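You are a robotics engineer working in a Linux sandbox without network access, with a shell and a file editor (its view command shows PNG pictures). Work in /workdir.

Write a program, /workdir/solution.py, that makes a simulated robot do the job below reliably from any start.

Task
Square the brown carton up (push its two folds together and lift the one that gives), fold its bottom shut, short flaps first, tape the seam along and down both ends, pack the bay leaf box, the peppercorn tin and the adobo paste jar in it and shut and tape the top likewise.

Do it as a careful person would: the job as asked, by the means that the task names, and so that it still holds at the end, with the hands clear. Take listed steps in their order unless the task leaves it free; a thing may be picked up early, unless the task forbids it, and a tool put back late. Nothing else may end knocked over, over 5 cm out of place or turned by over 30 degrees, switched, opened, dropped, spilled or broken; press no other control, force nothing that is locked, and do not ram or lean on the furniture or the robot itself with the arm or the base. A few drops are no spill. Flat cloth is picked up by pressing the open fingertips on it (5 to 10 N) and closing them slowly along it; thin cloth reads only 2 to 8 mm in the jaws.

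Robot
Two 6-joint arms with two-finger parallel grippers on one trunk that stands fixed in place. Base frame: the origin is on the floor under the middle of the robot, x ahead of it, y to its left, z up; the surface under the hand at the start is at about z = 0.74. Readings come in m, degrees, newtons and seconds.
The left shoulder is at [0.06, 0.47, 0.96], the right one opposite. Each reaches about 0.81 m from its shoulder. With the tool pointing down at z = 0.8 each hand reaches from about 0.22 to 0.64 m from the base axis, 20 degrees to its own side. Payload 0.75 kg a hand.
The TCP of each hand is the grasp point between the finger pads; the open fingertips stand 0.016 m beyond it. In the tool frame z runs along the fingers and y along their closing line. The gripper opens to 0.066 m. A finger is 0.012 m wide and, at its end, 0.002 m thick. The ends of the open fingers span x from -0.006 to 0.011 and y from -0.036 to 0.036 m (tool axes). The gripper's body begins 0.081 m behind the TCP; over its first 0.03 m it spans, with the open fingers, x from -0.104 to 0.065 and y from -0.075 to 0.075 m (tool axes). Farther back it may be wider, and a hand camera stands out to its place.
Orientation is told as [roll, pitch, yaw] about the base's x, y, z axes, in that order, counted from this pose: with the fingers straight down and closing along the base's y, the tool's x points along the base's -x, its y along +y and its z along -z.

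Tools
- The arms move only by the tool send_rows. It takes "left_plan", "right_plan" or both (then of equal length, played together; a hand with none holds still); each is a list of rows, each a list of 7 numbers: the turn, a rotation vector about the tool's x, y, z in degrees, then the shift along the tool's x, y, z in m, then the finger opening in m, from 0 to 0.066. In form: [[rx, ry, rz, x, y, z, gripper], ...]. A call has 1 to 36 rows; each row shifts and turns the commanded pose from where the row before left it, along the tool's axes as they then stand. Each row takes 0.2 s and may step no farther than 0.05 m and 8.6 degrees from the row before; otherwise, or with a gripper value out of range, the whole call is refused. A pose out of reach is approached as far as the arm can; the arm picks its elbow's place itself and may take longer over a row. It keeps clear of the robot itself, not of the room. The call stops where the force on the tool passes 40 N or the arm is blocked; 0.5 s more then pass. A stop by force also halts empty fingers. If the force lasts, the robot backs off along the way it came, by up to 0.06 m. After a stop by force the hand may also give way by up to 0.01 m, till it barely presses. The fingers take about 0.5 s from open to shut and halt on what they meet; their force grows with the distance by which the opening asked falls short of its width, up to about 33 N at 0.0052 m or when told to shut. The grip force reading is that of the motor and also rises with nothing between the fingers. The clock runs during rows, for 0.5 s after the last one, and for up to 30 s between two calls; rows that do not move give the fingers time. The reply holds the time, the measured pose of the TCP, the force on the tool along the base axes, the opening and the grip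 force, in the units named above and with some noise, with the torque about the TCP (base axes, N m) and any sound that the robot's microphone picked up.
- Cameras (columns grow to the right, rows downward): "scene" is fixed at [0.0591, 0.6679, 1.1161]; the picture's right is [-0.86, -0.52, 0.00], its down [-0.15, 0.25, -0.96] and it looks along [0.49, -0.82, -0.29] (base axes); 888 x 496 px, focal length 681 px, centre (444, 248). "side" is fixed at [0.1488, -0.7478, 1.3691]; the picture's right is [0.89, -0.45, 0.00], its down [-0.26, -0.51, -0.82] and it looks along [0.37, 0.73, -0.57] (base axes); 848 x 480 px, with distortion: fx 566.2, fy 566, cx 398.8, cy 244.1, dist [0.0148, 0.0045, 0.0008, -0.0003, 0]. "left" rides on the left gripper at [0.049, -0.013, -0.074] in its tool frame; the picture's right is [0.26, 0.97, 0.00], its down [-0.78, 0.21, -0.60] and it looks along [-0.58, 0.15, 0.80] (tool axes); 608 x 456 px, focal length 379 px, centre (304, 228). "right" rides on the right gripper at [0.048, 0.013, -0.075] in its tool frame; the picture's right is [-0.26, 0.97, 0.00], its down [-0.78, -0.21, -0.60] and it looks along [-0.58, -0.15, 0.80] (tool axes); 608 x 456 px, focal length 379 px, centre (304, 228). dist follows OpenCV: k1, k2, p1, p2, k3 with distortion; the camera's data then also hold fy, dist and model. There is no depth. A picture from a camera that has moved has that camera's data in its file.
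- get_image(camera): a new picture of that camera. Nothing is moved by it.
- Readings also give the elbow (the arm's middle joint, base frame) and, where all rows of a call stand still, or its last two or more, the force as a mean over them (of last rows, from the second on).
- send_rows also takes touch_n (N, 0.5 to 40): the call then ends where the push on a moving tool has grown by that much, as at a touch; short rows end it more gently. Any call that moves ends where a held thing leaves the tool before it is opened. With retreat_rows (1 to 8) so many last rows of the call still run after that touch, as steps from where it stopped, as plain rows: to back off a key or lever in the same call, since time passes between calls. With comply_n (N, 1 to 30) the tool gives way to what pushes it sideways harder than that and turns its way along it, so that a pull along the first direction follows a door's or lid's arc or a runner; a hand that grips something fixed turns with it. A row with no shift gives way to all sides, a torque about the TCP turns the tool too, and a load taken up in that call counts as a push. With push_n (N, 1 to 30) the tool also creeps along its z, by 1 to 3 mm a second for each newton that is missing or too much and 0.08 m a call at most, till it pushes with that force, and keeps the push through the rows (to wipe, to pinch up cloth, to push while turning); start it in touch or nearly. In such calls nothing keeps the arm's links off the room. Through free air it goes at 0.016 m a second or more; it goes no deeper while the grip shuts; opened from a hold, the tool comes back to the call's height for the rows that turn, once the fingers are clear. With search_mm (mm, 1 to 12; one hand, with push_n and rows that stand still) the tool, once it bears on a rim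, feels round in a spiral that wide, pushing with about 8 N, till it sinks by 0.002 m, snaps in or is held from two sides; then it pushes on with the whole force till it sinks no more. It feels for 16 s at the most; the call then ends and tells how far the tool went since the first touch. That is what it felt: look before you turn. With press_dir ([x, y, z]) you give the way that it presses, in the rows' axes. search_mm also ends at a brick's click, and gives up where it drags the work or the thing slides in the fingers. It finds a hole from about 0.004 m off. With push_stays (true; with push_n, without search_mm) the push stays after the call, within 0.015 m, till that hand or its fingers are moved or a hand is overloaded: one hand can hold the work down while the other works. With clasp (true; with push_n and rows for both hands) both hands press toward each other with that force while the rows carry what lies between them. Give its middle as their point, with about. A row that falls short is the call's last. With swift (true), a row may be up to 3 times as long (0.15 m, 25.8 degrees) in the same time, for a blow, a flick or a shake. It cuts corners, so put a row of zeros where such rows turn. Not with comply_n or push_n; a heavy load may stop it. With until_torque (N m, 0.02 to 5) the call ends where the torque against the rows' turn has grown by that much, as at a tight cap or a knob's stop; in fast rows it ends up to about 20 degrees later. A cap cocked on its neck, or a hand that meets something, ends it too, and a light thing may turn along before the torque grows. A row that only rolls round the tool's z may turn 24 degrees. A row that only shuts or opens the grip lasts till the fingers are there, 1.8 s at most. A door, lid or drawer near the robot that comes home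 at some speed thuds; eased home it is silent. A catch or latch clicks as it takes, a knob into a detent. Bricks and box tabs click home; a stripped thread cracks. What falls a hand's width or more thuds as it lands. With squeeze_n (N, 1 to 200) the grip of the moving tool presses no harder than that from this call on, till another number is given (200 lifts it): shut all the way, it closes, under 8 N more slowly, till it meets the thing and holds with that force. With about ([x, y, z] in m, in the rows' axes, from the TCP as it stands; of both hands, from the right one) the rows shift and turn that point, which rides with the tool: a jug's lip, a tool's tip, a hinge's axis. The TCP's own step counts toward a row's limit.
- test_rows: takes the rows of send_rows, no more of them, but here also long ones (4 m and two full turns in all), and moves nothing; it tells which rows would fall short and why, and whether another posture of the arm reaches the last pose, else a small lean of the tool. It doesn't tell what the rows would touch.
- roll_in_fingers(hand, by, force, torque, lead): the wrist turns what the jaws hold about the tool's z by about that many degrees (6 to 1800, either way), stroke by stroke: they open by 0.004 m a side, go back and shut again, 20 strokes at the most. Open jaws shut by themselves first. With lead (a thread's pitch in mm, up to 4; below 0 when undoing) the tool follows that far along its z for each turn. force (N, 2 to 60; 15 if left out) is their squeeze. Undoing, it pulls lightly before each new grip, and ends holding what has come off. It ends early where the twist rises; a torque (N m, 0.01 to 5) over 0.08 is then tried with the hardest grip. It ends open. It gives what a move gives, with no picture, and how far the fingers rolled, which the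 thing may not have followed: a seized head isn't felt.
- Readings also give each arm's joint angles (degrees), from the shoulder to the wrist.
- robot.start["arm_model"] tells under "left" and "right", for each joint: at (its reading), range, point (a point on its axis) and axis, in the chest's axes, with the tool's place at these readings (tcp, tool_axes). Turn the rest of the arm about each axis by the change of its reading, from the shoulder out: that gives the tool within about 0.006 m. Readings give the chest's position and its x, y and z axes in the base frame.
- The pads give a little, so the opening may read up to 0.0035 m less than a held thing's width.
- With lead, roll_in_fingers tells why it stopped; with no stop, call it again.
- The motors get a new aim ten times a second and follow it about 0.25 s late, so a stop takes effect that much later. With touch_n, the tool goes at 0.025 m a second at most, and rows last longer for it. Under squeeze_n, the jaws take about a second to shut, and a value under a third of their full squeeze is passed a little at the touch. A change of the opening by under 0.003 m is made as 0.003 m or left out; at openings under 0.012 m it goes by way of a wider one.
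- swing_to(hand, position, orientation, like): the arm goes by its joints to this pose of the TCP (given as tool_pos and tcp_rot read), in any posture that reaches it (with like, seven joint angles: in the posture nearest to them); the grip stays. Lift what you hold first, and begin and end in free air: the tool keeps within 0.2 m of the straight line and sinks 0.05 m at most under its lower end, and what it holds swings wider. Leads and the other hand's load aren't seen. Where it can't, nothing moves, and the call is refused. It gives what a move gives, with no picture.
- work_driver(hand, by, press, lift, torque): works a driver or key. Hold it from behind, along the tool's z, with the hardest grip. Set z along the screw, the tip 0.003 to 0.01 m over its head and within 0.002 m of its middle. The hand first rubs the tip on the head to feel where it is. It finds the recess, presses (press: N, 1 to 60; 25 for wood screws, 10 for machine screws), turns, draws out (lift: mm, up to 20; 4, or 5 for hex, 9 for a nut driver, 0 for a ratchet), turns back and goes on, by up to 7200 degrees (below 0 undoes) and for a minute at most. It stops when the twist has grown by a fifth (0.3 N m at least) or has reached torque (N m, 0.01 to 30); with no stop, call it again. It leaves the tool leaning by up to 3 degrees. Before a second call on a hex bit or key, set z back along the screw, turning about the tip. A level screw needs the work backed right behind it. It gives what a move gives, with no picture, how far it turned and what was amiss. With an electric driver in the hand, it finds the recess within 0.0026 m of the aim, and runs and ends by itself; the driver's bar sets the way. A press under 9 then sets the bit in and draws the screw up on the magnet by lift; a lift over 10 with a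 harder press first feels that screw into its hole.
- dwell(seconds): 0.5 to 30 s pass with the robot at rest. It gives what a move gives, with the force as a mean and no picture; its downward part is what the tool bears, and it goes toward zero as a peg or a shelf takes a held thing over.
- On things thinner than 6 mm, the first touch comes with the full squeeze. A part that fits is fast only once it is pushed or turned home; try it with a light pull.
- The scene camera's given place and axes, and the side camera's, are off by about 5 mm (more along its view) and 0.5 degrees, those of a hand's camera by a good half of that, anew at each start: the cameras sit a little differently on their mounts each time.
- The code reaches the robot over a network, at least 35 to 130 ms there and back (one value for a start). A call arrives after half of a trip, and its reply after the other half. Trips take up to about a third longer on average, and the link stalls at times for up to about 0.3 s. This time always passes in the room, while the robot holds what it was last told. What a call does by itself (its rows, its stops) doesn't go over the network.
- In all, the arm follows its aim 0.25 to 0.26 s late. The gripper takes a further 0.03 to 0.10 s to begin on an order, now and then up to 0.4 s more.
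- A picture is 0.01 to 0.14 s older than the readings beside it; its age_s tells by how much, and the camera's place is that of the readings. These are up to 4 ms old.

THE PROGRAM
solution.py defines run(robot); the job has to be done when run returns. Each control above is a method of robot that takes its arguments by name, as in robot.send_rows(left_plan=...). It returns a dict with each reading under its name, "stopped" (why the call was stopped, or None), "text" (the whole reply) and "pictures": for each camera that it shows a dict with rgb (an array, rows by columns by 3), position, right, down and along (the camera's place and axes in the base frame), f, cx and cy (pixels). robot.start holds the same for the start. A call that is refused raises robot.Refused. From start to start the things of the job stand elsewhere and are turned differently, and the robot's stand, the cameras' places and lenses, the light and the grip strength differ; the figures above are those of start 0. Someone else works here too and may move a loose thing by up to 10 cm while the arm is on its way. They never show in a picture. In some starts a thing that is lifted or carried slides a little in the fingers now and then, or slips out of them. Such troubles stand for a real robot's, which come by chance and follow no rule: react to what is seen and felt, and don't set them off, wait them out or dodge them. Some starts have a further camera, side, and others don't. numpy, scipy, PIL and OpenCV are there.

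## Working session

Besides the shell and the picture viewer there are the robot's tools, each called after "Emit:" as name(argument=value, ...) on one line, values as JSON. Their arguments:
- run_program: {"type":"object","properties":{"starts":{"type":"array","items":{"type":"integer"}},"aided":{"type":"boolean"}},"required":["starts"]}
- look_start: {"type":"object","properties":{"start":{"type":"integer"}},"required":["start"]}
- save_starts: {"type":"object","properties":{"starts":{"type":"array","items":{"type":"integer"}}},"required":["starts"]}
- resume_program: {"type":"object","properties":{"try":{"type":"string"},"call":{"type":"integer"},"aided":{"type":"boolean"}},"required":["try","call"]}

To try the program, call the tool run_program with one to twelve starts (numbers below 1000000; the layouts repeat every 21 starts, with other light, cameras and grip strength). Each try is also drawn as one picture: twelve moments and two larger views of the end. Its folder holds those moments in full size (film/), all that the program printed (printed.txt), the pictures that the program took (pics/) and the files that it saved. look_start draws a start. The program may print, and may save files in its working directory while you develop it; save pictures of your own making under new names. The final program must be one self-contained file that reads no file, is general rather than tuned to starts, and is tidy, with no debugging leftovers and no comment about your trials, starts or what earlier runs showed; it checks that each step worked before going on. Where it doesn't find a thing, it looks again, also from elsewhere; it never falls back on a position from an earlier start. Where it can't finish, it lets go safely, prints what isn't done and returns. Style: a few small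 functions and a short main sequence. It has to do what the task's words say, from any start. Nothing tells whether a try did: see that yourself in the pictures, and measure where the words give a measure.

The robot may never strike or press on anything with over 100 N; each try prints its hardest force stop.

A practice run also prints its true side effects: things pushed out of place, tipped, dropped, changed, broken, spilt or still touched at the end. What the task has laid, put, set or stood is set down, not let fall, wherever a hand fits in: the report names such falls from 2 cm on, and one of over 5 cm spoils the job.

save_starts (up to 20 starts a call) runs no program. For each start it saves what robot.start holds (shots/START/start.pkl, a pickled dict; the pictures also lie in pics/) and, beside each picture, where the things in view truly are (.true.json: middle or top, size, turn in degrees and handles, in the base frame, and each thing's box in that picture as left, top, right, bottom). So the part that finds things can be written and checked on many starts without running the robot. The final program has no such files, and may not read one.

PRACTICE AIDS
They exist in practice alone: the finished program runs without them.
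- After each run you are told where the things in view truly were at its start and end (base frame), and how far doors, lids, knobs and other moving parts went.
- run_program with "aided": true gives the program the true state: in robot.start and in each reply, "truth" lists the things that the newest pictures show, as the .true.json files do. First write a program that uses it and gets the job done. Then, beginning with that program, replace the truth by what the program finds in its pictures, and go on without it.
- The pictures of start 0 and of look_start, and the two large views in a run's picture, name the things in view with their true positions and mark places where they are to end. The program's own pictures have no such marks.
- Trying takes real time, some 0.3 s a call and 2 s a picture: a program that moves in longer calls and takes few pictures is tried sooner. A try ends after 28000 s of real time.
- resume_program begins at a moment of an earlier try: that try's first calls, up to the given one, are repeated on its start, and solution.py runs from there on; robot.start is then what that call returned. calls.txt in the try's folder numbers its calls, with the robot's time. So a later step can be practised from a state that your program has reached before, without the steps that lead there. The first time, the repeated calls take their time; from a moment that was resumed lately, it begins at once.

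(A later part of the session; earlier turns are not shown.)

Emit:
run_program(starts=[320,322,323,327,329,332,331,324,326,316,335,318], aided=true)

```text
start 320: the program ran to its end; ended at 650 s after 354 calls; force stops 0; side effects: parcel front bottom is still touched; picture: runs/069_start320/film.png
truly, at the start (base frame, m): brown carton middle [0.338, -0.145, 0.742], turned -60.0 degrees; bay leaf box middle [0.334, 0.192, 0.762], turned 59.0 degrees; brown carton inside top [0.3, -0.167, 0.818], turned -60.0 degrees; peppercorn tin middle [0.399, 0.146, 0.764], turned 55.0 degrees; adobo paste jar middle [0.464, 0.1, 0.764], turned 55.0 degrees; brown carton left wall middle [0.321, -0.115, 0.748], turned to 2.0 degrees (shut 90.0, open 0.0); brown carton back wall middle [0.413, -0.275, 0.751], turned to 178.0 degrees (shut 90.0, open 0.0); brown carton front top flap middle [0.416, -0.101, 0.742], turned to 0.0 degrees (shut 90.0, open 0.0); brown carton left top flap middle [0.395, -0.073, 0.748], turned to 0.0 degrees (shut 90.0, open 0.0); brown carton front bottom flap middle [0.261, -0.189, 0.742], turned to 0.0 degrees (shut 90.0, open 0.0); brown carton back top flap middle [0.49, -0.232, 0.751], turned to 0.0 degrees (shut 90.0, open 0.0); brown carton left bottom flap middle [0.247, -0.157, 0.748], turned to 0.0 degrees (shut 90.0, open 0.0); brown carton back bottom flap middle [0.335, -0.319, 0.751], turned to 0.0 degrees (shut 90.0, open 0.0); pink tray middle [0.399, 0.146, 0.747], turned 55.0 degrees; leaflet middle [0.698, -0.266, 0.873], turned -88.0 degrees
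truly, at the end (base frame, m): brown carton middle [0.32, -0.174, 0.866], turned -107.0 degrees; bay leaf box middle [0.334, 0.192, 0.762], turned 59.0 degrees; brown carton inside top [0.394, -0.196, 0.911], turned -107.0 degrees; peppercorn tin middle [0.399, 0.146, 0.764], turned 55.0 degrees; adobo paste jar middle [0.464, 0.1, 0.764], turned 55.0 degrees; brown carton left bottom flap middle [0.415, -0.126, 0.913], turned to 90.0 degrees (shut 90.0, open 0.0); brown carton left wall middle [0.427, -0.09, 0.866], turned to 89.8 degrees (shut 90.0, open 0.0); brown carton front bottom flap middle [0.357, -0.185, 0.917], turned to 90.3 degrees (shut 90.0, open 0.0); brown carton back bottom flap middle [0.438, -0.21, 0.94], turned to 53.2 degrees (shut 90.0, open 0.0); brown carton back wall middle [0.467, -0.219, 0.866], turned to 90.2 degrees (shut 90.0, open 0.0); brown carton left top flap middle [0.427, -0.09, 0.781], turned to 0.0 degrees (shut 90.0, open 0.0); brown carton right bottom flap middle [0.372, -0.267, 0.913], turned to 90.0 degrees (shut 90.0, open 0.0); brown carton front top flap middle [0.321, -0.174, 0.778], turned to 1.5 degrees (shut 90.0, open 0.0); brown carton back top flap middle [0.467, -0.219, 0.778], turned to 1.1 degrees (shut 90.0, open 0.0); brown carton right wall middle [0.361, -0.304, 0.866], turned to 89.8 degrees (shut 90.0, open 0.0); brown carton right top flap middle [0.361, -0.304, 0.782], turned to -0.0 degrees (shut 90.0, open 0.0)
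truly, parts that move: brown carton left wall turns from 90 (shut) to 0 (open) degrees: 2 at the start, 2 to 135 on the way, 89.8 at the end; brown carton back wall turns from 90 (shut) to 0 (open) degrees: 178 at the start, 45 to 178 on the way, 90.2 at the end; brown carton front top flap turns from 90 (shut) to 0 (open) degrees: 0 at the start, -2.8 to 7.1 on the way, 1.5 at the end; brown carton left top flap turns from 90 (shut) to 0 (open) degrees: 0 at the start, 0 to 0 on the way, 0 at the end; brown carton front bottom flap turns from 90 (shut) to 0 (open) degrees: 0 at the start, 0 to 90.6 on the way, 90.3 at the end; brown carton back top flap turns from 90 (shut) to 0 (open) degrees: 0 at the start, 0 to 7.5 on the way, 1.1 at the end; brown carton left bottom flap turns from 90 (shut) to 0 (open) degrees: 0 at the start, 0 to 120.8 on the way, 90 at the end; brown carton back bottom flap turns from 90 (shut) to 0 (open) degrees: 0 at the start, 0 to 90.3 on the way, 53.2 at the end

start 322: the program ran to its end; ended at 216 s after 122 calls; force stops 6, the hardest at 58 N; side effects: parcel left bottom is still touched; picture: runs/069_start322/film.png
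truly, at the start (base frame, m): brown carton middle [0.499, -0.201, 0.742], turned -119.0 degrees; bay leaf box middle [0.582, 0.125, 0.762], turned -79.0 degrees; brown carton inside top [0.46, -0.179, 0.818], turned -119.0 degrees; peppercorn tin middle [0.502, 0.114, 0.764], turned -83.0 degrees; adobo paste jar middle [0.423, 0.104, 0.764], turned -83.0 degrees; brown carton back bottom flap middle [0.348, -0.288, 0.751], turned to 0.0 degrees (shut 90.0, open 0.0); brown carton back wall middle [0.425, -0.331, 0.751], turned to 178.0 degrees (shut 90.0, open 0.0); brown carton right bottom flap middle [0.334, -0.32, 0.744], turned to -0.0 degrees (shut 90.0, open 0.0); brown carton right wall middle [0.408, -0.362, 0.744], turned to 2.0 degrees (shut 90.0, open 0.0); brown carton front bottom flap middle [0.422, -0.157, 0.742], turned to 0.0 degrees (shut 90.0, open 0.0); brown carton left bottom flap middle [0.442, -0.129, 0.748], turned to 0.0 degrees (shut 90.0, open 0.0); brown carton back top flap middle [0.502, -0.375, 0.751], turned to 0.0 degrees (shut 90.0, open 0.0); brown carton left wall middle [0.516, -0.17, 0.748], turned to 2.0 degrees (shut 90.0, open 0.0); brown carton right top flap middle [0.482, -0.404, 0.744], turned to -0.0 degrees (shut 90.0, open 0.0); brown carton front top flap middle [0.576, -0.245, 0.742], turned to 0.0 degrees (shut 90.0, open 0.0); brown carton left top flap middle [0.59, -0.212, 0.748], turned to 0.0 degrees (shut 90.0, open 0.0)
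truly, at the end (base frame, m): brown carton middle [0.335, -0.191, 0.742], turned -129.0 degrees; bay leaf box middle [0.582, 0.125, 0.762], turned -79.0 degrees; brown carton inside top [0.301, -0.163, 0.819], turned -129.0 degrees; peppercorn tin middle [0.502, 0.114, 0.764], turned -83.0 degrees; adobo paste jar middle [0.423, 0.104, 0.764], turned -83.0 degrees; brown carton left bottom flap middle [0.292, -0.11, 0.748], turned to 0.4 degrees (shut 90.0, open 0.0); brown carton front bottom flap middle [0.267, -0.135, 0.742], turned to -0.0 degrees (shut 90.0, open 0.0); brown carton left wall middle [0.358, -0.164, 0.748], turned to 2.0 degrees (shut 90.0, open 0.0); brown carton left top flap middle [0.423, -0.218, 0.748], turned to 0.4 degrees (shut 90.0, open 0.0); brown carton back bottom flap middle [0.172, -0.251, 0.751], turned to 0.0 degrees (shut 90.0, open 0.0); brown carton front top flap middle [0.404, -0.247, 0.742], turned to 0.0 degrees (shut 90.0, open 0.0); brown carton back wall middle [0.241, -0.307, 0.751], turned to 178.0 degrees (shut 90.0, open 0.0); brown carton right bottom flap middle [0.153, -0.28, 0.744], turned to -0.0 degrees (shut 90.0, open 0.0); brown carton right wall middle [0.218, -0.334, 0.744], turned to 2.0 degrees (shut 90.0, open 0.0); brown carton back top flap middle [0.309, -0.363, 0.751], turned to 0.0 degrees (shut 90.0, open 0.0); brown carton right top flap middle [0.284, -0.388, 0.744], turned to -0.0 degrees (shut 90.0, open 0.0)
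truly, parts that move: brown carton back bottom flap turns from 90 (shut) to 0 (open) degrees: 0 at the start, 0 to 0 on the way, 0 at the end; brown carton back wall turns from 90 (shut) to 0 (open) degrees: 178 at the start, 178 to 178 on the way, 178 at the end; brown carton right bottom flap turns from 90 (shut) to 0 (open) degrees: -0 at the start, -0 to -0 on the way, -0 at the end; brown carton right wall turns from 90 (shut) to 0 (open) degrees: 2 at the start, 2 to 2 on the way, 2 at the end; brown carton front bottom flap turns from 90 (shut) to 0 (open) degrees: 0 at the start, 0 to 0 on the way, -0 at the end; brown carton left bottom flap turns from 90 (shut) to 0 (open) degrees: 0 at the start, 0 to 0.5 on the way, 0.4 at the end; brown carton back top flap turns from 90 (shut) to 0 (open) degrees: 0 at the start, 0 to 0 on the way, 0 at the end; brown carton left wall turns from 90 (shut) to 0 (open) degrees: 2 at the start, 2 to 2 on the way, 2 at the end

start 323: the program ran to its end; ended at 493 s after 277 calls; force stops 0; side effects: none; picture: runs/069_start323/film.png
truly, at the start (base frame, m): brown carton middle [0.445, -0.145, 0.742], turned -90.0 degrees; bay leaf box middle [0.371, 0.211, 0.762], turned 16.0 degrees; brown carton inside top [0.4, -0.145, 0.818], turned -90.0 degrees; peppercorn tin middle [0.387, 0.133, 0.764], turned 12.0 degrees; adobo paste jar middle [0.403, 0.055, 0.764], turned 12.0 degrees; pink tray middle [0.387, 0.133, 0.747], turned 12.0 degrees; brown carton front bottom flap middle [0.356, -0.145, 0.742], turned to 0.0 degrees (shut 90.0, open 0.0); brown carton left bottom flap middle [0.36, -0.11, 0.748], turned to 0.0 degrees (shut 90.0, open 0.0); brown carton left wall middle [0.445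, -0.11, 0.748], turned to 2.0 degrees (shut 90.0, open 0.0); brown carton back bottom flap middle [0.356, -0.295, 0.751], turned to 0.0 degrees (shut 90.0, open 0.0); brown carton back wall middle [0.445, -0.295, 0.751], turned to 178.0 degrees (shut 90.0, open 0.0); brown carton right bottom flap middle [0.36, -0.33, 0.744], turned to -0.0 degrees (shut 90.0, open 0.0); brown carton left top flap middle [0.53, -0.11, 0.748], turned to 0.0 degrees (shut 90.0, open 0.0); brown carton front top flap middle [0.534, -0.145, 0.742], turned to 0.0 degrees (shut 90.0, open 0.0); brown carton right wall middle [0.445, -0.33, 0.744], turned to 2.0 degrees (shut 90.0, open 0.0); brown carton back top flap middle [0.534, -0.295, 0.751], turned to 0.0 degrees (shut 90.0, open 0.0)
truly, at the end (base frame, m): brown carton middle [0.338, -0.181, 0.866], turned -105.0 degrees; bay leaf box middle [0.371, 0.211, 0.762], turned 16.0 degrees; brown carton inside top [0.412, -0.201, 0.911], turned -105.0 degrees; peppercorn tin middle [0.387, 0.133, 0.764], turned 12.0 degrees; adobo paste jar middle [0.403, 0.055, 0.764], turned 12.0 degrees; brown carton left wall middle [0.441, -0.094, 0.866], turned to 89.6 degrees (shut 90.0, open 0.0); brown carton right wall middle [0.383, -0.31, 0.866], turned to 89.6 degrees (shut 90.0, open 0.0); brown carton left bottom flap middle [0.431, -0.13, 0.915], turned to 87.4 degrees (shut 90.0, open 0.0); brown carton right bottom flap middle [0.393, -0.273, 0.915], turned to 87.4 degrees (shut 90.0, open 0.0); brown carton right top flap middle [0.382, -0.31, 0.782], turned to -0.0 degrees (shut 90.0, open 0.0); brown carton left top flap middle [0.441, -0.094, 0.782], turned to 0.0 degrees (shut 90.0, open 0.0); brown carton back wall middle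 [0.486, -0.222, 0.866], turned to 90.4 degrees (shut 90.0, open 0.0); brown carton back bottom flap middle [0.457, -0.214, 0.94], turned to 52.6 degrees (shut 90.0, open 0.0); brown carton front bottom flap middle [0.367, -0.189, 0.94], turned to 52.8 degrees (shut 90.0, open 0.0); brown carton back top flap middle [0.485, -0.222, 0.778], turned to 1.7 degrees (shut 90.0, open 0.0); brown carton front top flap middle [0.338, -0.181, 0.778], turned to 1.0 degrees (shut 90.0, open 0.0)
truly, parts that move: brown carton front bottom flap turns from 90 (shut) to 0 (open) degrees: 0 at the start, -0.8 to 90.3 on the way, 52.8 at the end; brown carton left bottom flap turns from 90 (shut) to 0 (open) degrees: 0 at the start, 0 to 123.4 on the way, 87.4 at the end; brown carton left wall turns from 90 (shut) to 0 (open) degrees: 2 at the start, 2 to 135 on the way, 89.6 at the end; brown carton back bottom flap turns from 90 (shut) to 0 (open) degrees: 0 at the start, -0.9 to 90.3 on the way, 52.6 at the end; brown carton back wall turns from 90 (shut) to 0 (open) degrees: 178 at the start, 45 to 178 on the way, 90.4 at the end; brown carton right bottom flap turns from 90 (shut) to 0 (open) degrees: -0 at the start, -0 to 116.3 on the way, 87.4 at the end; brown carton left top flap turns from 90 (shut) to 0 (open) degrees: 0 at the start, 0 to 0 on the way, 0 at the end; brown carton front top flap turns from 90 (shut) to 0 (open) degrees: 0 at the start, -2.2 to 5.4 on the way, 1 at the end

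start 327: the program ran to its end; ended at 594 s after 336 calls; force stops 0; side effects: none; picture: runs/069_start327/film.png
truly, at the start (base frame, m): brown carton middle [0.495, -0.234, 0.742], turned -100.0 degrees; bay leaf box middle [0.56, 0.159, 0.762], turned -58.0 degrees; brown carton inside top [0.451, -0.227, 0.818], turned -100.0 degrees; peppercorn tin middle [0.489, 0.121, 0.764], turned -62.0 degrees; adobo paste jar middle [0.419, 0.083, 0.764], turned -62.0 degrees; pink tray middle [0.489, 0.121, 0.747], turned -62.0 degrees; brown carton left bottom flap middle [0.417, -0.186, 0.748], turned to 0.0 degrees (shut 90.0, open 0.0); brown carton front bottom flap middle [0.408, -0.22, 0.742], turned to 0.0 degrees (shut 90.0, open 0.0); brown carton left wall middle [0.501, -0.2, 0.748], turned to 2.0 degrees (shut 90.0, open 0.0); brown carton back bottom flap middle [0.383, -0.367, 0.751], turned to 0.0 degrees (shut 90.0, open 0.0); brown carton right bottom flap middle [0.381, -0.403, 0.744], turned to -0.0 degrees (shut 90.0, open 0.0); brown carton back wall middle [0.47, -0.382, 0.751], turned to 178.0 degrees (shut 90.0, open 0.0); brown carton left top flap middle [0.585, -0.214, 0.748], turned to 0.0 degrees (shut 90.0, open 0.0); brown carton front top flap middle [0.583, -0.249, 0.742], turned to 0.0 degrees (shut 90.0, open 0.0)
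truly, at the end (base frame, m): brown carton middle [0.368, -0.159, 0.866], turned -112.0 degrees; bay leaf box middle [0.563, 0.165, 0.762], turned -59.0 degrees; brown carton inside top [0.439, -0.188, 0.911], turned -112.0 degrees; peppercorn tin middle [0.491, 0.13, 0.764], turned -63.0 degrees; adobo paste jar middle [0.42, 0.094, 0.764], turned -63.0 degrees; brown carton right bottom flap middle [0.411, -0.257, 0.915], turned to 87.2 degrees (shut 90.0, open 0.0); brown carton back bottom flap middle [0.485, -0.209, 0.944], turned to 44.2 degrees (shut 90.0, open 0.0); brown carton front bottom flap middle [0.396, -0.171, 0.94], turned to 52.8 degrees (shut 90.0, open 0.0); brown carton right wall middle [0.397, -0.293, 0.866], turned to 89.2 degrees (shut 90.0, open 0.0); brown carton left bottom flap middle [0.466, -0.121, 0.915], turned to 87.7 degrees (shut 90.0, open 0.0); brown carton back wall middle [0.51, -0.219, 0.866], turned to 90.8 degrees (shut 90.0, open 0.0); brown carton left wall middle [0.481, -0.086, 0.866], turned to 89.2 degrees (shut 90.0, open 0.0); brown carton right top flap middle [0.397, -0.293, 0.782], turned to -0.0 degrees (shut 90.0, open 0.0); brown carton back top flap middle [0.51, -0.219, 0.778], turned to 0.2 degrees (shut 90.0, open 0.0); brown carton front top flap middle [0.367, -0.159, 0.778], turned to -1.6 degrees (shut 90.0, open 0.0); brown carton left top flap middle [0.481, -0.086, 0.782], turned to 1.3 degrees (shut 90.0, open 0.0)
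truly, parts that move: brown carton left bottom flap turns from 90 (shut) to 0 (open) degrees: 0 at the start, 0 to 118.3 on the way, 87.7 at the end; brown carton front bottom flap turns from 90 (shut) to 0 (open) degrees: 0 at the start, 0 to 90.3 on the way, 52.8 at the end; brown carton left wall turns from 90 (shut) to 0 (open) degrees: 2 at the start, 2 to 135 on the way, 89.2 at the end; brown carton back bottom flap turns from 90 (shut) to 0 (open) degrees: 0 at the start, 0 to 90.3 on the way, 44.2 at the end; brown carton right bottom flap turns from 90 (shut) to 0 (open) degrees: -0 at the start, -0 to 115.5 on the way, 87.2 at the end; brown carton back wall turns from 90 (shut) to 0 (open) degrees: 178 at the start, 45 to 178 on the way, 90.8 at the end; brown carton left top flap turns from 90 (shut) to 0 (open) degrees: 0 at the start, 0 to 1.5 on the way, 1.3 at the end; brown carton front top flap turns from 90 (shut) to 0 (open) degrees: 0 at the start, -4.3 to 6.6 on the way, -1.6 at the end

start 329: the program ran to its end; ended at 824 s after 474 calls; force stops 0; side effects: none; picture: runs/069_start329/film.png
truly, at the start (base frame, m): brown carton middle [0.414, -0.201, 0.742], turned -69.0 degrees; bay leaf box middle [0.304, 0.048, 0.762], turned 105.0 degrees; brown carton inside top [0.372, -0.217, 0.818], turned -69.0 degrees; peppercorn tin middle [0.382, 0.063, 0.764], turned 101.0 degrees; adobo paste jar middle [0.461, 0.078, 0.764], turned 101.0 degrees; brown carton left bottom flap middle [0.322, -0.199, 0.748], turned to 0.0 degrees (shut 90.0, open 0.0); brown carton front bottom flap middle [0.331, -0.233, 0.742], turned to 0.0 degrees (shut 90.0, open 0.0); brown carton left wall middle [0.401, -0.168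, 0.748], turned to 2.0 degrees (shut 90.0, open 0.0); pink tray middle [0.382, 0.063, 0.747], turned 101.0 degrees; brown carton back bottom flap middle [0.385, -0.373, 0.751], turned to 0.0 degrees (shut 90.0, open 0.0); brown carton back wall middle [0.468, -0.341, 0.751], turned to 178.0 degrees (shut 90.0, open 0.0); brown carton left top flap middle [0.481, -0.137, 0.748], turned to 0.0 degrees (shut 90.0, open 0.0); brown carton front top flap middle [0.497, -0.169, 0.742], turned to 0.0 degrees (shut 90.0, open 0.0); brown carton right bottom flap middle [0.401, -0.404, 0.744], turned to -0.0 degrees (shut 90.0, open 0.0); brown carton back top flap middle [0.551, -0.309, 0.751], turned to 0.0 degrees (shut 90.0, open 0.0); red tape gun middle [0.408, -0.549, 0.769], turned 16.0 degrees
truly, at the end (base frame, m): brown carton middle [0.336, -0.157, 0.866], turned -105.0 degrees; bay leaf box middle [0.304, 0.048, 0.762], turned 105.0 degrees; brown carton inside top [0.41, -0.177, 0.911], turned -105.0 degrees; peppercorn tin middle [0.382, 0.063, 0.764], turned 101.0 degrees; adobo paste jar middle [0.461, 0.078, 0.764], turned 101.0 degrees; brown carton right bottom flap middle [0.39, -0.249, 0.915], turned to 87.4 degrees (shut 90.0, open 0.0); brown carton back bottom flap middle [0.454, -0.191, 0.94], turned to 52.6 degrees (shut 90.0, open 0.0); brown carton front bottom flap middle [0.365, -0.165, 0.94], turned to 52.8 degrees (shut 90.0, open 0.0); brown carton right wall middle [0.38, -0.286, 0.866], turned to 89.6 degrees (shut 90.0, open 0.0); brown carton left bottom flap middle [0.429, -0.107, 0.915], turned to 87.4 degrees (shut 90.0, open 0.0); brown carton left wall middle [0.44, -0.07, 0.866], turned to 89.6 degrees (shut 90.0, open 0.0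); brown carton back wall middle [0.484, -0.199, 0.866], turned to 90.4 degrees (shut 90.0, open 0.0); brown carton right top flap middle [0.38, -0.286, 0.782], turned to -0.0 degrees (shut 90.0, open 0.0); brown carton left top flap middle [0.44, -0.07, 0.782], turned to 0.0 degrees (shut 90.0, open 0.0); brown carton back top flap middle [0.483, -0.198, 0.778], turned to 1.7 degrees (shut 90.0, open 0.0); brown carton front top flap middle [0.337, -0.157, 0.778], turned to 1.3 degrees (shut 90.0, open 0.0)
truly, parts that move: brown carton left bottom flap turns from 90 (shut) to 0 (open) degrees: 0 at the start, 0 to 119.5 on the way, 87.4 at the end; brown carton front bottom flap turns from 90 (shut) to 0 (open) degrees: 0 at the start, 0 to 90.3 on the way, 52.8 at the end; brown carton left wall turns from 90 (shut) to 0 (open) degrees: 2 at the start, 2 to 135 on the way, 89.6 at the end; brown carton back bottom flap turns from 90 (shut) to 0 (open) degrees: 0 at the start, 0 to 90.3 on the way, 52.6 at the end; brown carton back wall turns from 90 (shut) to 0 (open) degrees: 178 at the start, 45 to 178 on the way, 90.4 at the end; brown carton left top flap turns from 90 (shut) to 0 (open) degrees: 0 at the start, 0 to 0 on the way, 0 at the end; brown carton front top flap turns from 90 (shut) to 0 (open) degrees: 0 at the start, -3.2 to 7.1 on the way, 1.3 at the end; brown carton right bottom flap turns from 90 (shut) to 0 (open) degrees: -0 at the start, -0 to 116.9 on the way, 87.4 at the end

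start 332: the program ran to its end; ended at 628 s after 354 calls; force stops 0; side effects: parcel back bottom is still touched; parcel front bottom is still touched; picture: runs/069_start332/film.png
truly, at the start (base frame, m): brown carton middle [0.327, -0.218, 0.742], turned -91.0 degrees; bay leaf box middle [0.367, 0.028, 0.762], turned -171.0 degrees; brown carton inside top [0.283, -0.217, 0.818], turned -91.0 degrees; peppercorn tin middle [0.36, 0.108, 0.764], turned -175.0 degrees; adobo paste jar middle [0.353, 0.187, 0.764], turned -175.0 degrees; pink tray middle [0.36, 0.108, 0.747], turned -175.0 degrees; brown carton back top flap middle [0.413, -0.37, 0.751], turned to 0.0 degrees (shut 90.0, open 0.0); brown carton back wall middle [0.324, -0.368, 0.751], turned to 178.0 degrees (shut 90.0, open 0.0); brown carton right top flap middle [0.408, -0.405, 0.744], turned to -0.0 degrees (shut 90.0, open 0.0); brown carton right wall middle [0.323, -0.403, 0.744], turned to 2.0 degrees (shut 90.0, open 0.0); brown carton back bottom flap middle [0.235, -0.366, 0.751], turned to 0.0 degrees (shut 90.0, open 0.0); brown carton front top flap middle [0.416, -0.22, 0.742], turned to 0.0 degrees (shut 90.0, open 0.0); brown carton left top flap middle [0.413, -0.185, 0.748], turned to 0.0 degrees (shut 90.0, open 0.0); brown carton left wall middle [0.328, -0.183, 0.748], turned to 2.0 degrees (shut 90.0, open 0.0); brown carton right bottom flap middle [0.238, -0.401, 0.744], turned to -0.0 degrees (shut 90.0, open 0.0); brown carton left bottom flap middle [0.243, -0.181, 0.748], turned to 0.0 degrees (shut 90.0, open 0.0)
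truly, at the end (base frame, m): brown carton middle [0.354, -0.171, 0.866], turned -104.0 degrees; bay leaf box middle [0.367, 0.03, 0.762], turned -169.0 degrees; brown carton inside top [0.429, -0.189, 0.911], turned -104.0 degrees; peppercorn tin middle [0.36, 0.108, 0.764], turned -175.0 degrees; adobo paste jar middle [0.353, 0.187, 0.764], turned -175.0 degrees; brown carton left bottom flap middle [0.446, -0.118, 0.913], turned to 90.0 degrees (shut 90.0, open 0.0); brown carton left wall middle [0.455, -0.081, 0.866], turned to 89.6 degrees (shut 90.0, open 0.0); brown carton front bottom flap middle [0.391, -0.18, 0.917], turned to 90.3 degrees (shut 90.0, open 0.0); brown carton back bottom flap middle [0.466, -0.199, 0.918], turned to 89.0 degrees (shut 90.0, open 0.0); red tape gun middle [0.291, -0.636, 0.767], turned 12.0 degrees; brown carton back wall middle [0.503, -0.208, 0.866], turned to 90.4 degrees (shut 90.0, open 0.0); brown carton left top flap middle [0.455, -0.081, 0.781], turned to 0.0 degrees (shut 90.0, open 0.0); brown carton right bottom flap middle [0.411, -0.261, 0.913], turned to 90.0 degrees (shut 90.0, open 0.0); brown carton front top flap middle [0.353, -0.17, 0.778], turned to -1.9 degrees (shut 90.0, open 0.0); brown carton back top flap middle [0.499, -0.207, 0.778], turned to 6.5 degrees (shut 90.0, open 0.0); brown carton right wall middle [0.402, -0.298, 0.866], turned to 89.6 degrees (shut 90.0, open 0.0)
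truly, parts that move: brown carton back top flap turns from 90 (shut) to 0 (open) degrees: 0 at the start, -0.4 to 7.7 on the way, 6.5 at the end; brown carton back wall turns from 90 (shut) to 0 (open) degrees: 178 at the start, 45 to 178 on the way, 90.4 at the end; brown carton right top flap turns from 90 (shut) to 0 (open) degrees: -0 at the start, -0 to -0 on the way, -0 at the end; brown carton right wall turns from 90 (shut) to 0 (open) degrees: 2 at the start, 2 to 135 on the way, 89.6 at the end; brown carton back bottom flap turns from 90 (shut) to 0 (open) degrees: 0 at the start, -0.2 to 90.3 on the way, 89 at the end; brown carton front top flap turns from 90 (shut) to 0 (open) degrees: 0 at the start, -2.9 to 9.4 on the way, -1.9 at the end; brown carton left top flap turns from 90 (shut) to 0 (open) degrees: 0 at the start, 0 to 0 on the way, 0 at the end; brown carton left wall turns from 90 (shut) to 0 (open) degrees: 2 at the start, 2 to 135 on the way, 89.6 at the end

start 331: the program ran to its end; ended at 1100 s after 636 calls; force stops 0; side effects: none; picture: runs/069_start331/film.png
truly, at the start (base frame, m): brown carton middle [0.332, -0.168, 0.742], turned -100.0 degrees; bay leaf box middle [0.492, 0.083, 0.762], turned -115.0 degrees; brown carton inside top [0.288, -0.16, 0.818], turned -100.0 degrees; peppercorn tin middle [0.422, 0.122, 0.764], turned -119.0 degrees; adobo paste jar middle [0.352, 0.161, 0.764], turned -119.0 degrees; leaflet middle [0.622, -0.264, 0.873], turned -80.0 degrees; brown carton back top flap middle [0.393, -0.331, 0.751], turned to 0.0 degrees (shut 90.0, open 0.0); pink tray middle [0.422, 0.122, 0.747], turned -119.0 degrees; brown carton front top flap middle [0.419, -0.184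, 0.742], turned to 0.0 degrees (shut 90.0, open 0.0); brown carton left top flap middle [0.421, -0.148, 0.748], turned to 0.0 degrees (shut 90.0, open 0.0); brown carton back wall middle [0.305, -0.316, 0.751], turned to 178.0 degrees (shut 90.0, open 0.0); brown carton left wall middle [0.338, -0.133, 0.748], turned to 2.0 degrees (shut 90.0, open 0.0); brown carton back bottom flap middle [0.218, -0.3, 0.751], turned to 0.0 degrees (shut 90.0, open 0.0); brown carton left bottom flap middle [0.254, -0.118, 0.748], turned to 0.0 degrees (shut 90.0, open 0.0); brown carton front bottom flap middle [0.244, -0.152, 0.742], turned to 0.0 degrees (shut 90.0, open 0.0); red tape gun middle [0.331, -0.597, 0.769], turned 9.0 degrees
truly, at the end (base frame, m): brown carton middle [0.42, -0.189, 0.866], turned 78.0 degrees; bay leaf box middle [0.492, 0.083, 0.762], turned -115.0 degrees; brown carton inside top [0.345, -0.173, 0.911], turned 78.0 degrees; peppercorn tin middle [0.422, 0.122, 0.764], turned -119.0 degrees; adobo paste jar middle [0.352, 0.161, 0.764], turned -119.0 degrees; brown carton left bottom flap middle [0.33, -0.245, 0.913], turned to 89.7 degrees (shut 90.0, open 0.0); brown carton right bottom flap middle [0.36, -0.101, 0.913], turned to 89.7 degrees (shut 90.0, open 0.0); brown carton front bottom flap middle [0.383, -0.181, 0.917], turned to 90.0 degrees (shut 90.0, open 0.0); brown carton left wall middle [0.322, -0.283, 0.866], turned to 90.0 degrees (shut 90.0, open 0.0); brown carton back bottom flap middle [0.307, -0.165, 0.917], turned to 90.0 degrees (shut 90.0, open 0.0); brown carton right wall middle [0.367, -0.064, 0.866], turned to 90.0 degrees (shut 90.0, open 0.0); brown carton back wall middle [0.27, -0.158, 0.866], turned to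 90.0 degrees (shut 90.0, open 0.0); brown carton left top flap middle [0.322, -0.283, 0.782], turned to -0.0 degrees (shut 90.0, open 0.0); brown carton right top flap middle [0.368, -0.064, 0.782], turned to 0.1 degrees (shut 90.0, open 0.0); brown carton front top flap middle [0.421, -0.189, 0.778], turned to -0.3 degrees (shut 90.0, open 0.0); brown carton back top flap middle [0.27, -0.158, 0.778], turned to 0.9 degrees (shut 90.0, open 0.0)
truly, parts that move: brown carton back top flap turns from 90 (shut) to 0 (open) degrees: 0 at the start, -0.9 to 9.7 on the way, 0.9 at the end; brown carton front top flap turns from 90 (shut) to 0 (open) degrees: 0 at the start, -1.9 to 7.4 on the way, -0.3 at the end; brown carton left top flap turns from 90 (shut) to 0 (open) degrees: 0 at the start, 0 to 0 on the way, -0 at the end; brown carton back wall turns from 90 (shut) to 0 (open) degrees: 178 at the start, 45 to 178 on the way, 90 at the end; brown carton left wall turns from 90 (shut) to 0 (open) degrees: 2 at the start, 2 to 135 on the way, 90 at the end; brown carton back bottom flap turns from 90 (shut) to 0 (open) degrees: 0 at the start, 0 to 90.3 on the way, 90 at the end; brown carton left bottom flap turns from 90 (shut) to 0 (open) degrees: 0 at the start, -2.1 to 123.5 on the way, 89.7 at the end; brown carton front bottom flap turns from 90 (shut) to 0 (open) degrees: 0 at the start, 0 to 90.3 on the way, 90 at the end

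start 324: the program ran to its end; ended at 510 s after 286 calls; force stops 0; side effects: none; picture: runs/069_start324/film.png
truly, at the start (base frame, m): brown carton middle [0.45, -0.248, 0.742], turned -82.0 degrees; bay leaf box middle [0.448, 0.02, 0.762], turned 112.0 degrees; brown carton inside top [0.406, -0.254, 0.818], turned -82.0 degrees; peppercorn tin middle [0.524, 0.044, 0.764], turned 108.0 degrees; adobo paste jar middle [0.6, 0.068, 0.764], turned 108.0 degrees; brown carton back bottom flap middle [0.382, -0.408, 0.751], turned to 0.0 degrees (shut 90.0, open 0.0); brown carton front bottom flap middle [0.362, -0.259, 0.742], turned to 0.0 degrees (shut 90.0, open 0.0); brown carton back wall middle [0.47, -0.396, 0.751], turned to 178.0 degrees (shut 90.0, open 0.0); brown carton left bottom flap middle [0.361, -0.224, 0.748], turned to 0.0 degrees (shut 90.0, open 0.0); brown carton left wall middle [0.446, -0.213, 0.748], turned to 2.0 degrees (shut 90.0, open 0.0); pink tray middle [0.524, 0.044, 0.747], turned 108.0 degrees; brown carton right bottom flap middle [0.39, -0.442, 0.744], turned to -0.0 degrees (shut 90.0, open 0.0); brown carton back top flap middle [0.558, -0.385, 0.751], turned to 0.0 degrees (shut 90.0, open 0.0); brown carton front top flap middle [0.538, -0.236, 0.742], turned to 0.0 degrees (shut 90.0, open 0.0); brown carton left top flap middle [0.53, -0.202, 0.748], turned to 0.0 degrees (shut 90.0, open 0.0); red tape gun middle [0.454, -0.59, 0.769], turned 6.0 degrees
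truly, at the end (base frame, m): brown carton middle [0.313, -0.175, 0.866], turned -110.0 degrees; bay leaf box middle [0.45, 0.024, 0.762], turned 111.0 degrees; brown carton inside top [0.385, -0.201, 0.911], turned -110.0 degrees; peppercorn tin middle [0.526, 0.047, 0.764], turned 107.0 degrees; adobo paste jar middle [0.603, 0.071, 0.764], turned 107.0 degrees; brown carton right bottom flap middle [0.36, -0.269, 0.915], turned to 87.6 degrees (shut 90.0, open 0.0); brown carton left bottom flap middle [0.412, -0.131, 0.915], turned to 86.9 degrees (shut 90.0, open 0.0); brown carton right wall middle [0.348, -0.305, 0.866], turned to 90.5 degrees (shut 90.0, open 0.0); brown carton left wall middle [0.424, -0.095, 0.866], turned to 90.5 degrees (shut 90.0, open 0.0); brown carton back bottom flap middle [0.434, -0.217, 0.945], turned to 42.4 degrees (shut 90.0, open 0.0); brown carton front bottom flap middle [0.342, -0.185, 0.94], turned to 52.7 degrees (shut 90.0, open 0.0); brown carton right top flap middle [0.347, -0.305, 0.782], turned to -0.0 degrees (shut 90.0, open 0.0); brown carton left top flap middle [0.424, -0.095, 0.782], turned to 0.0 degrees (shut 90.0, open 0.0); brown carton back wall middle [0.458, -0.226, 0.866], turned to 89.5 degrees (shut 90.0, open 0.0); pink tray middle [0.526, 0.047, 0.747], turned 107.0 degrees; brown carton back top flap middle [0.457, -0.226, 0.778], turned to 1.7 degrees (shut 90.0, open 0.0)
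truly, parts that move: brown carton back bottom flap turns from 90 (shut) to 0 (open) degrees: 0 at the start, 0 to 90.3 on the way, 42.4 at the end; brown carton front bottom flap turns from 90 (shut) to 0 (open) degrees: 0 at the start, 0 to 90.3 on the way, 52.7 at the end; brown carton back wall turns from 90 (shut) to 0 (open) degrees: 178 at the start, 45 to 178 on the way, 89.5 at the end; brown carton left bottom flap turns from 90 (shut) to 0 (open) degrees: 0 at the start, 0 to 118.3 on the way, 86.9 at the end; brown carton left wall turns from 90 (shut) to 0 (open) degrees: 2 at the start, 2 to 135 on the way, 90.5 at the end; brown carton right bottom flap turns from 90 (shut) to 0 (open) degrees: -0 at the start, -0 to 116.2 on the way, 87.6 at the end; brown carton back top flap turns from 90 (shut) to 0 (open) degrees: 0 at the start, -1.1 to 7.7 on the way, 1.7 at the end; brown carton front top flap turns from 90 (shut) to 0 (open) degrees: 0 at the start, -3.2 to 2.2 on the way, 0.5 at the end

start 326: the program ran to its end; ended at 610 s after 357 calls; force stops 0; side effects: none; picture: runs/069_start326/film.png
truly, at the start (base frame, m): brown carton middle [0.478, -0.206, 0.742], turned -101.0 degrees; bay leaf box middle [0.469, 0.128, 0.762], turned 79.0 degrees; brown carton inside top [0.434, -0.197, 0.818], turned -101.0 degrees; peppercorn tin middle [0.546, 0.107, 0.764], turned 75.0 degrees; adobo paste jar middle [0.623, 0.086, 0.764], turned 75.0 degrees; brown carton left bottom flap middle [0.402, -0.154, 0.748], turned to 0.0 degrees (shut 90.0, open 0.0); brown carton front bottom flap middle [0.391, -0.188, 0.742], turned to 0.0 degrees (shut 90.0, open 0.0); brown carton left wall middle [0.485, -0.171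, 0.748], turned to 2.0 degrees (shut 90.0, open 0.0); brown carton back bottom flap middle [0.361, -0.335, 0.751], turned to 0.0 degrees (shut 90.0, open 0.0); brown carton back wall middle [0.448, -0.353, 0.751], turned to 178.0 degrees (shut 90.0, open 0.0); brown carton right bottom flap middle [0.358, -0.37, 0.744], turned to -0.0 degrees (shut 90.0, open 0.0); brown carton left top flap middle [0.568, -0.188, 0.748], turned to 0.0 degrees (shut 90.0, open 0.0); brown carton front top flap middle [0.565, -0.223, 0.742], turned to 0.0 degrees (shut 90.0, open 0.0); brown carton right wall middle [0.441, -0.387, 0.744], turned to 2.0 degrees (shut 90.0, open 0.0); brown carton back top flap middle [0.536, -0.37, 0.751], turned to 0.0 degrees (shut 90.0, open 0.0); brown carton right top flap middle [0.525, -0.404, 0.744], turned to -0.0 degrees (shut 90.0, open 0.0)
truly, at the end (base frame, m): brown carton middle [0.349, -0.151, 0.866], turned -108.0 degrees; bay leaf box middle [0.469, 0.128, 0.762], turned 79.0 degrees; brown carton inside top [0.423, -0.174, 0.911], turned -108.0 degrees; peppercorn tin middle [0.546, 0.107, 0.764], turned 75.0 degrees; adobo paste jar middle [0.623, 0.086, 0.764], turned 75.0 degrees; brown carton left wall middle [0.457, -0.068, 0.866], turned to 89.5 degrees (shut 90.0, open 0.0); brown carton right wall middle [0.389, -0.281, 0.866], turned to 89.5 degrees (shut 90.0, open 0.0); brown carton left bottom flap middle [0.445, -0.104, 0.915], turned to 87.5 degrees (shut 90.0, open 0.0); brown carton right bottom flap middle [0.4, -0.245, 0.915], turned to 87.5 degrees (shut 90.0, open 0.0); brown carton right top flap middle [0.389, -0.281, 0.782], turned to -0.0 degrees (shut 90.0, open 0.0); brown carton left top flap middle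 [0.456, -0.069, 0.782], turned to 1.0 degrees (shut 90.0, open 0.0); brown carton back wall middle [0.496, -0.198, 0.866], turned to 90.5 degrees (shut 90.0, open 0.0); brown carton back bottom flap middle [0.467, -0.189, 0.94], turned to 52.6 degrees (shut 90.0, open 0.0); brown carton front bottom flap middle [0.378, -0.16, 0.94], turned to 52.7 degrees (shut 90.0, open 0.0); brown carton back top flap middle [0.495, -0.198, 0.778], turned to 1.5 degrees (shut 90.0, open 0.0); brown carton front top flap middle [0.35, -0.151, 0.778], turned to 1.1 degrees (shut 90.0, open 0.0)
truly, parts that move: brown carton left bottom flap turns from 90 (shut) to 0 (open) degrees: 0 at the start, 0 to 117.2 on the way, 87.5 at the end; brown carton front bottom flap turns from 90 (shut) to 0 (open) degrees: 0 at the start, 0 to 90.3 on the way, 52.7 at the end; brown carton left wall turns from 90 (shut) to 0 (open) degrees: 2 at the start, 2 to 135 on the way, 89.5 at the end; brown carton back bottom flap turns from 90 (shut) to 0 (open) degrees: 0 at the start, 0 to 90.3 on the way, 52.6 at the end; brown carton back wall turns from 90 (shut) to 0 (open) degrees: 178 at the start, 45 to 178 on the way, 90.5 at the end; brown carton right bottom flap turns from 90 (shut) to 0 (open) degrees: -0 at the start, -0 to 115.8 on the way, 87.5 at the end; brown carton left top flap turns from 90 (shut) to 0 (open) degrees: 0 at the start, 0 to 1.1 on the way, 1 at the end; brown carton front top flap turns from 90 (shut) to 0 (open) degrees: 0 at the start, -2.3 to 4.9 on the way, 1.1 at the end

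start 316: the program ran to its end; ended at 625 s after 333 calls; force stops 0; side effects: parcel front bottom is still touched; picture: runs/069_start316/film.png
truly, at the start (base frame, m): brown carton middle [0.482, -0.207, 0.742], turned -95.0 degrees; bay leaf box middle [0.541, 0.039, 0.762], turned -163.0 degrees; brown carton inside top [0.438, -0.203, 0.818], turned -95.0 degrees; peppercorn tin middle [0.523, 0.117, 0.764], turned -167.0 degrees; adobo paste jar middle [0.506, 0.196, 0.764], turned -167.0 degrees; brown carton front bottom flap middle [0.394, -0.199, 0.742], turned to 0.0 degrees (shut 90.0, open 0.0); brown carton left bottom flap middle [0.401, -0.164, 0.748], turned to 0.0 degrees (shut 90.0, open 0.0); brown carton back bottom flap middle [0.38, -0.348, 0.751], turned to 0.0 degrees (shut 90.0, open 0.0); brown carton left wall middle [0.485, -0.172, 0.748], turned to 2.0 degrees (shut 90.0, open 0.0); brown carton back wall middle [0.469, -0.356, 0.751], turned to 178.0 degrees (shut 90.0, open 0.0); brown carton left top flap middle [0.57, -0.179, 0.748], turned to 0.0 degrees (shut 90.0, open 0.0); brown carton front top flap middle [0.571, -0.215, 0.742], turned to 0.0 degrees (shut 90.0, open 0.0); brown carton back top flap middle [0.557, -0.364, 0.751], turned to 0.0 degrees (shut 90.0, open 0.0); leaflet middle [0.738, -0.278, 0.873], turned -105.0 degrees; pink tray middle [0.523, 0.117, 0.747], turned -167.0 degrees
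truly, at the end (base frame, m): brown carton middle [0.342, -0.166, 0.866], turned -106.0 degrees; bay leaf box middle [0.542, 0.043, 0.762], turned -163.0 degrees; brown carton inside top [0.416, -0.187, 0.911], turned -106.0 degrees; peppercorn tin middle [0.524, 0.121, 0.764], turned -167.0 degrees; adobo paste jar middle [0.507, 0.199, 0.764], turned -167.0 degrees; brown carton left bottom flap middle [0.436, -0.117, 0.913], turned to 90.0 degrees (shut 90.0, open 0.0); brown carton left wall middle [0.447, -0.08, 0.866], turned to 89.5 degrees (shut 90.0, open 0.0); brown carton front bottom flap middle [0.379, -0.176, 0.917], turned to 90.3 degrees (shut 90.0, open 0.0); brown carton back bottom flap middle [0.46, -0.201, 0.94], turned to 53.3 degrees (shut 90.0, open 0.0); brown carton back wall middle [0.489, -0.209, 0.866], turned to 90.5 degrees (shut 90.0, open 0.0); brown carton left top flap middle [0.447, -0.08, 0.781], turned to 0.0 degrees (shut 90.0, open 0.0); brown carton right bottom flap middle [0.396, -0.259, 0.913], turned to 90.0 degrees (shut 90.0, open 0.0); brown carton back top flap middle [0.488, -0.209, 0.778], turned to 1.5 degrees (shut 90.0, open 0.0); brown carton front top flap middle [0.343, -0.166, 0.778], turned to 1.6 degrees (shut 90.0, open 0.0); brown carton right wall middle [0.385, -0.295, 0.866], turned to 89.5 degrees (shut 90.0, open 0.0); brown carton right top flap middle [0.385, -0.295, 0.782], turned to -0.0 degrees (shut 90.0, open 0.0)
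truly, parts that move: brown carton front bottom flap turns from 90 (shut) to 0 (open) degrees: 0 at the start, 0 to 90.3 on the way, 90.3 at the end; brown carton left bottom flap turns from 90 (shut) to 0 (open) degrees: 0 at the start, 0 to 119.7 on the way, 90 at the end; brown carton back bottom flap turns from 90 (shut) to 0 (open) degrees: 0 at the start, 0 to 90.3 on the way, 53.3 at the end; brown carton left wall turns from 90 (shut) to 0 (open) degrees: 2 at the start, 2 to 135 on the way, 89.5 at the end; brown carton back wall turns from 90 (shut) to 0 (open) degrees: 178 at the start, 45 to 178 on the way, 90.5 at the end; brown carton left top flap turns from 90 (shut) to 0 (open) degrees: 0 at the start, 0 to 0 on the way, 0 at the end; brown carton front top flap turns from 90 (shut) to 0 (open) degrees: 0 at the start, -2.5 to 6.8 on the way, 1.6 at the end; brown carton back top flap turns from 90 (shut) to 0 (open) degrees: 0 at the start, -0.2 to 8.1 on the way, 1.5 at the end

start 335: the program ran to its end; ended at 458 s after 254 calls; force stops 0; side effects: none; picture: runs/069_start335/film.png
truly, at the start (base frame, m): brown carton middle [0.453, -0.116, 0.742], turned -71.0 degrees; bay leaf box middle [0.645, 0.181, 0.762], turned -82.0 degrees; brown carton inside top [0.411, -0.131, 0.818], turned -71.0 degrees; peppercorn tin middle [0.566, 0.176, 0.764], turned -86.0 degrees; adobo paste jar middle [0.486, 0.17, 0.764], turned -86.0 degrees; brown carton left bottom flap middle [0.361, -0.111, 0.748], turned to 0.0 degrees (shut 90.0, open 0.0); brown carton front bottom flap middle [0.369, -0.145, 0.742], turned to 0.0 degrees (shut 90.0, open 0.0); brown carton left wall middle [0.442, -0.083, 0.748], turned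 to 2.0 degrees (shut 90.0, open 0.0); brown carton back bottom flap middle [0.417, -0.287, 0.751], turned to 0.0 degrees (shut 90.0, open 0.0); brown carton left top flap middle [0.522, -0.056, 0.748], turned to 0.0 degrees (shut 90.0, open 0.0); brown carton front top flap middle [0.537, -0.088, 0.742], turned to 0.0 degrees (shut 90.0, open 0.0); brown carton back wall middle [0.501, -0.258, 0.751], turned to 178.0 degrees (shut 90.0, open 0.0); brown carton right bottom flap middle [0.432, -0.319, 0.744], turned to -0.0 degrees (shut 90.0, open 0.0); brown carton right wall middle [0.513, -0.292, 0.744], turned to 2.0 degrees (shut 90.0, open 0.0); brown carton back top flap middle [0.585, -0.23, 0.751], turned to 0.0 degrees (shut 90.0, open 0.0); brown carton right top flap middle [0.593, -0.264, 0.744], turned to -0.0 degrees (shut 90.0, open 0.0)
truly, at the end (base frame, m): brown carton middle [0.346, -0.173, 0.866], turned -103.0 degrees; bay leaf box middle [0.645, 0.181, 0.762], turned -82.0 degrees; brown carton inside top [0.421, -0.191, 0.911], turned -103.0 degrees; peppercorn tin middle [0.566, 0.176, 0.764], turned -86.0 degrees; adobo paste jar middle [0.486, 0.17, 0.764], turned -86.0 degrees; brown carton right bottom flap middle [0.405, -0.266, 0.914], turned to 88.8 degrees (shut 90.0, open 0.0); brown carton right wall middle [0.395, -0.303, 0.866], turned to 87.4 degrees (shut 90.0, open 0.0); brown carton left bottom flap middle [0.435, -0.122, 0.914], turned to 88.8 degrees (shut 90.0, open 0.0); brown carton left wall middle [0.445, -0.085, 0.866], turned to 87.4 degrees (shut 90.0, open 0.0); brown carton back bottom flap middle [0.465, -0.207, 0.94], turned to 53.0 degrees (shut 90.0, open 0.0); brown carton front bottom flap middle [0.376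, -0.18, 0.94], turned to 53.1 degrees (shut 90.0, open 0.0); brown carton right top flap middle [0.395, -0.303, 0.782], turned to -0.0 degrees (shut 90.0, open 0.0); brown carton left top flap middle [0.445, -0.085, 0.782], turned to 0.0 degrees (shut 90.0, open 0.0); brown carton back wall middle [0.494, -0.214, 0.866], turned to 92.6 degrees (shut 90.0, open 0.0); brown carton back top flap middle [0.493, -0.214, 0.778], turned to 1.7 degrees (shut 90.0, open 0.0); brown carton front top flap middle [0.345, -0.173, 0.778], turned to -1.3 degrees (shut 90.0, open 0.0)
truly, parts that move: brown carton left bottom flap turns from 90 (shut) to 0 (open) degrees: 0 at the start, 0 to 119.4 on the way, 88.8 at the end; brown carton front bottom flap turns from 90 (shut) to 0 (open) degrees: 0 at the start, 0 to 90.3 on the way, 53.1 at the end; brown carton left wall turns from 90 (shut) to 0 (open) degrees: 2 at the start, 2 to 135 on the way, 87.4 at the end; brown carton back bottom flap turns from 90 (shut) to 0 (open) degrees: 0 at the start, 0 to 90.3 on the way, 53 at the end; brown carton left top flap turns from 90 (shut) to 0 (open) degrees: 0 at the start, 0 to 0 on the way, 0 at the end; brown carton front top flap turns from 90 (shut) to 0 (open) degrees: 0 at the start, -2.2 to 1.2 on the way, -1.3 at the end; brown carton back wall turns from 90 (shut) to 0 (open) degrees: 178 at the start, 45 to 178 on the way, 92.6 at the end; brown carton right bottom flap turns from 90 (shut) to 0 (open) degrees: -0 at the start, -0 to 114.6 on the way, 88.8 at the end

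start 318: the program ran to its end; ended at 474 s after 254 calls; force stops 0; side effects: none; picture: runs/069_start318/film.png
truly, at the start (base frame, m): brown carton middle [0.424, -0.28, 0.742], turned -86.0 degrees; bay leaf box middle [0.567, 0.053, 0.762], turned -121.0 degrees; brown carton inside top [0.38, -0.282, 0.818], turned -86.0 degrees; peppercorn tin middle [0.501, 0.098, 0.764], turned -125.0 degrees; adobo paste jar middle [0.435, 0.144, 0.764], turned -125.0 degrees; pink tray middle [0.501, 0.098, 0.747], turned -125.0 degrees; brown carton back wall middle [0.433, -0.429, 0.751], turned to 178.0 degrees (shut 90.0, open 0.0); brown carton back bottom flap middle [0.345, -0.435, 0.751], turned to 0.0 degrees (shut 90.0, open 0.0); brown carton left wall middle [0.422, -0.245, 0.748], turned to 2.0 degrees (shut 90.0, open 0.0); brown carton front bottom flap middle [0.336, -0.285, 0.742], turned to 0.0 degrees (shut 90.0, open 0.0); brown carton left bottom flap middle [0.337, -0.25, 0.748], turned to 0.0 degrees (shut 90.0, open 0.0); brown carton right wall middle [0.436, -0.465, 0.744], turned to 2.0 degrees (shut 90.0, open 0.0); brown carton right bottom flap middle [0.351, -0.47, 0.744], turned to -0.0 degrees (shut 90.0, open 0.0); brown carton back top flap middle [0.522, -0.424, 0.751], turned to 0.0 degrees (shut 90.0, open 0.0); brown carton front top flap middle [0.513, -0.274, 0.742], turned to 0.0 degrees (shut 90.0, open 0.0); brown carton left top flap middle [0.507, -0.239, 0.748], turned to 0.0 degrees (shut 90.0, open 0.0)
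truly, at the end (base frame, m): brown carton middle [0.336, -0.164, 0.866], turned -107.0 degrees; bay leaf box middle [0.57, 0.058, 0.762], turned -119.0 degrees; brown carton inside top [0.41, -0.186, 0.911], turned -107.0 degrees; peppercorn tin middle [0.504, 0.102, 0.764], turned -123.0 degrees; adobo paste jar middle [0.437, 0.146, 0.764], turned -123.0 degrees; brown carton left wall middle [0.442, -0.08, 0.866], turned to 88.9 degrees (shut 90.0, open 0.0); brown carton right wall middle [0.378, -0.294, 0.866], turned to 88.9 degrees (shut 90.0, open 0.0); brown carton left bottom flap middle [0.43, -0.116, 0.915], turned to 88.0 degrees (shut 90.0, open 0.0); brown carton right bottom flap middle [0.389, -0.258, 0.915], turned to 87.9 degrees (shut 90.0, open 0.0); brown carton right top flap middle [0.377, -0.294, 0.782], turned to -0.0 degrees (shut 90.0, open 0.0); brown carton left top flap middle [0.442, -0.081, 0.782], turned to 1.2 degrees (shut 90.0, open 0.0); brown carton back wall middle [0.483, -0.21, 0.866], turned to 91.1 degrees (shut 90.0, open 0.0); brown carton back bottom flap middle [0.454, -0.202, 0.94], turned to 52.7 degrees (shut 90.0, open 0.0); brown carton front bottom flap middle [0.366, -0.172, 0.94], turned to 52.8 degrees (shut 90.0, open 0.0); brown carton back top flap middle [0.482, -0.21, 0.778], turned to 1.8 degrees (shut 90.0, open 0.0); pink tray middle [0.504, 0.103, 0.747], turned -123.0 degrees
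truly, parts that move: brown carton back wall turns from 90 (shut) to 0 (open) degrees: 178 at the start, 45 to 178 on the way, 91.1 at the end; brown carton back bottom flap turns from 90 (shut) to 0 (open) degrees: 0 at the start, 0 to 90.3 on the way, 52.7 at the end; brown carton left wall turns from 90 (shut) to 0 (open) degrees: 2 at the start, 2 to 135 on the way, 88.9 at the end; brown carton front bottom flap turns from 90 (shut) to 0 (open) degrees: 0 at the start, 0 to 90.6 on the way, 52.8 at the end; brown carton left bottom flap turns from 90 (shut) to 0 (open) degrees: 0 at the start, 0 to 123.7 on the way, 88 at the end; brown carton right wall turns from 90 (shut) to 0 (open) degrees: 2 at the start, 2 to 135 on the way, 88.9 at the end; brown carton right bottom flap turns from 90 (shut) to 0 (open) degrees: -0 at the start, -0 to 117.6 on the way, 87.9 at the end; brown carton back top flap turns from 90 (shut) to 0 (open) degrees: 0 at the start, -0.9 to 6.4 on the way, 1.8 at the end
```

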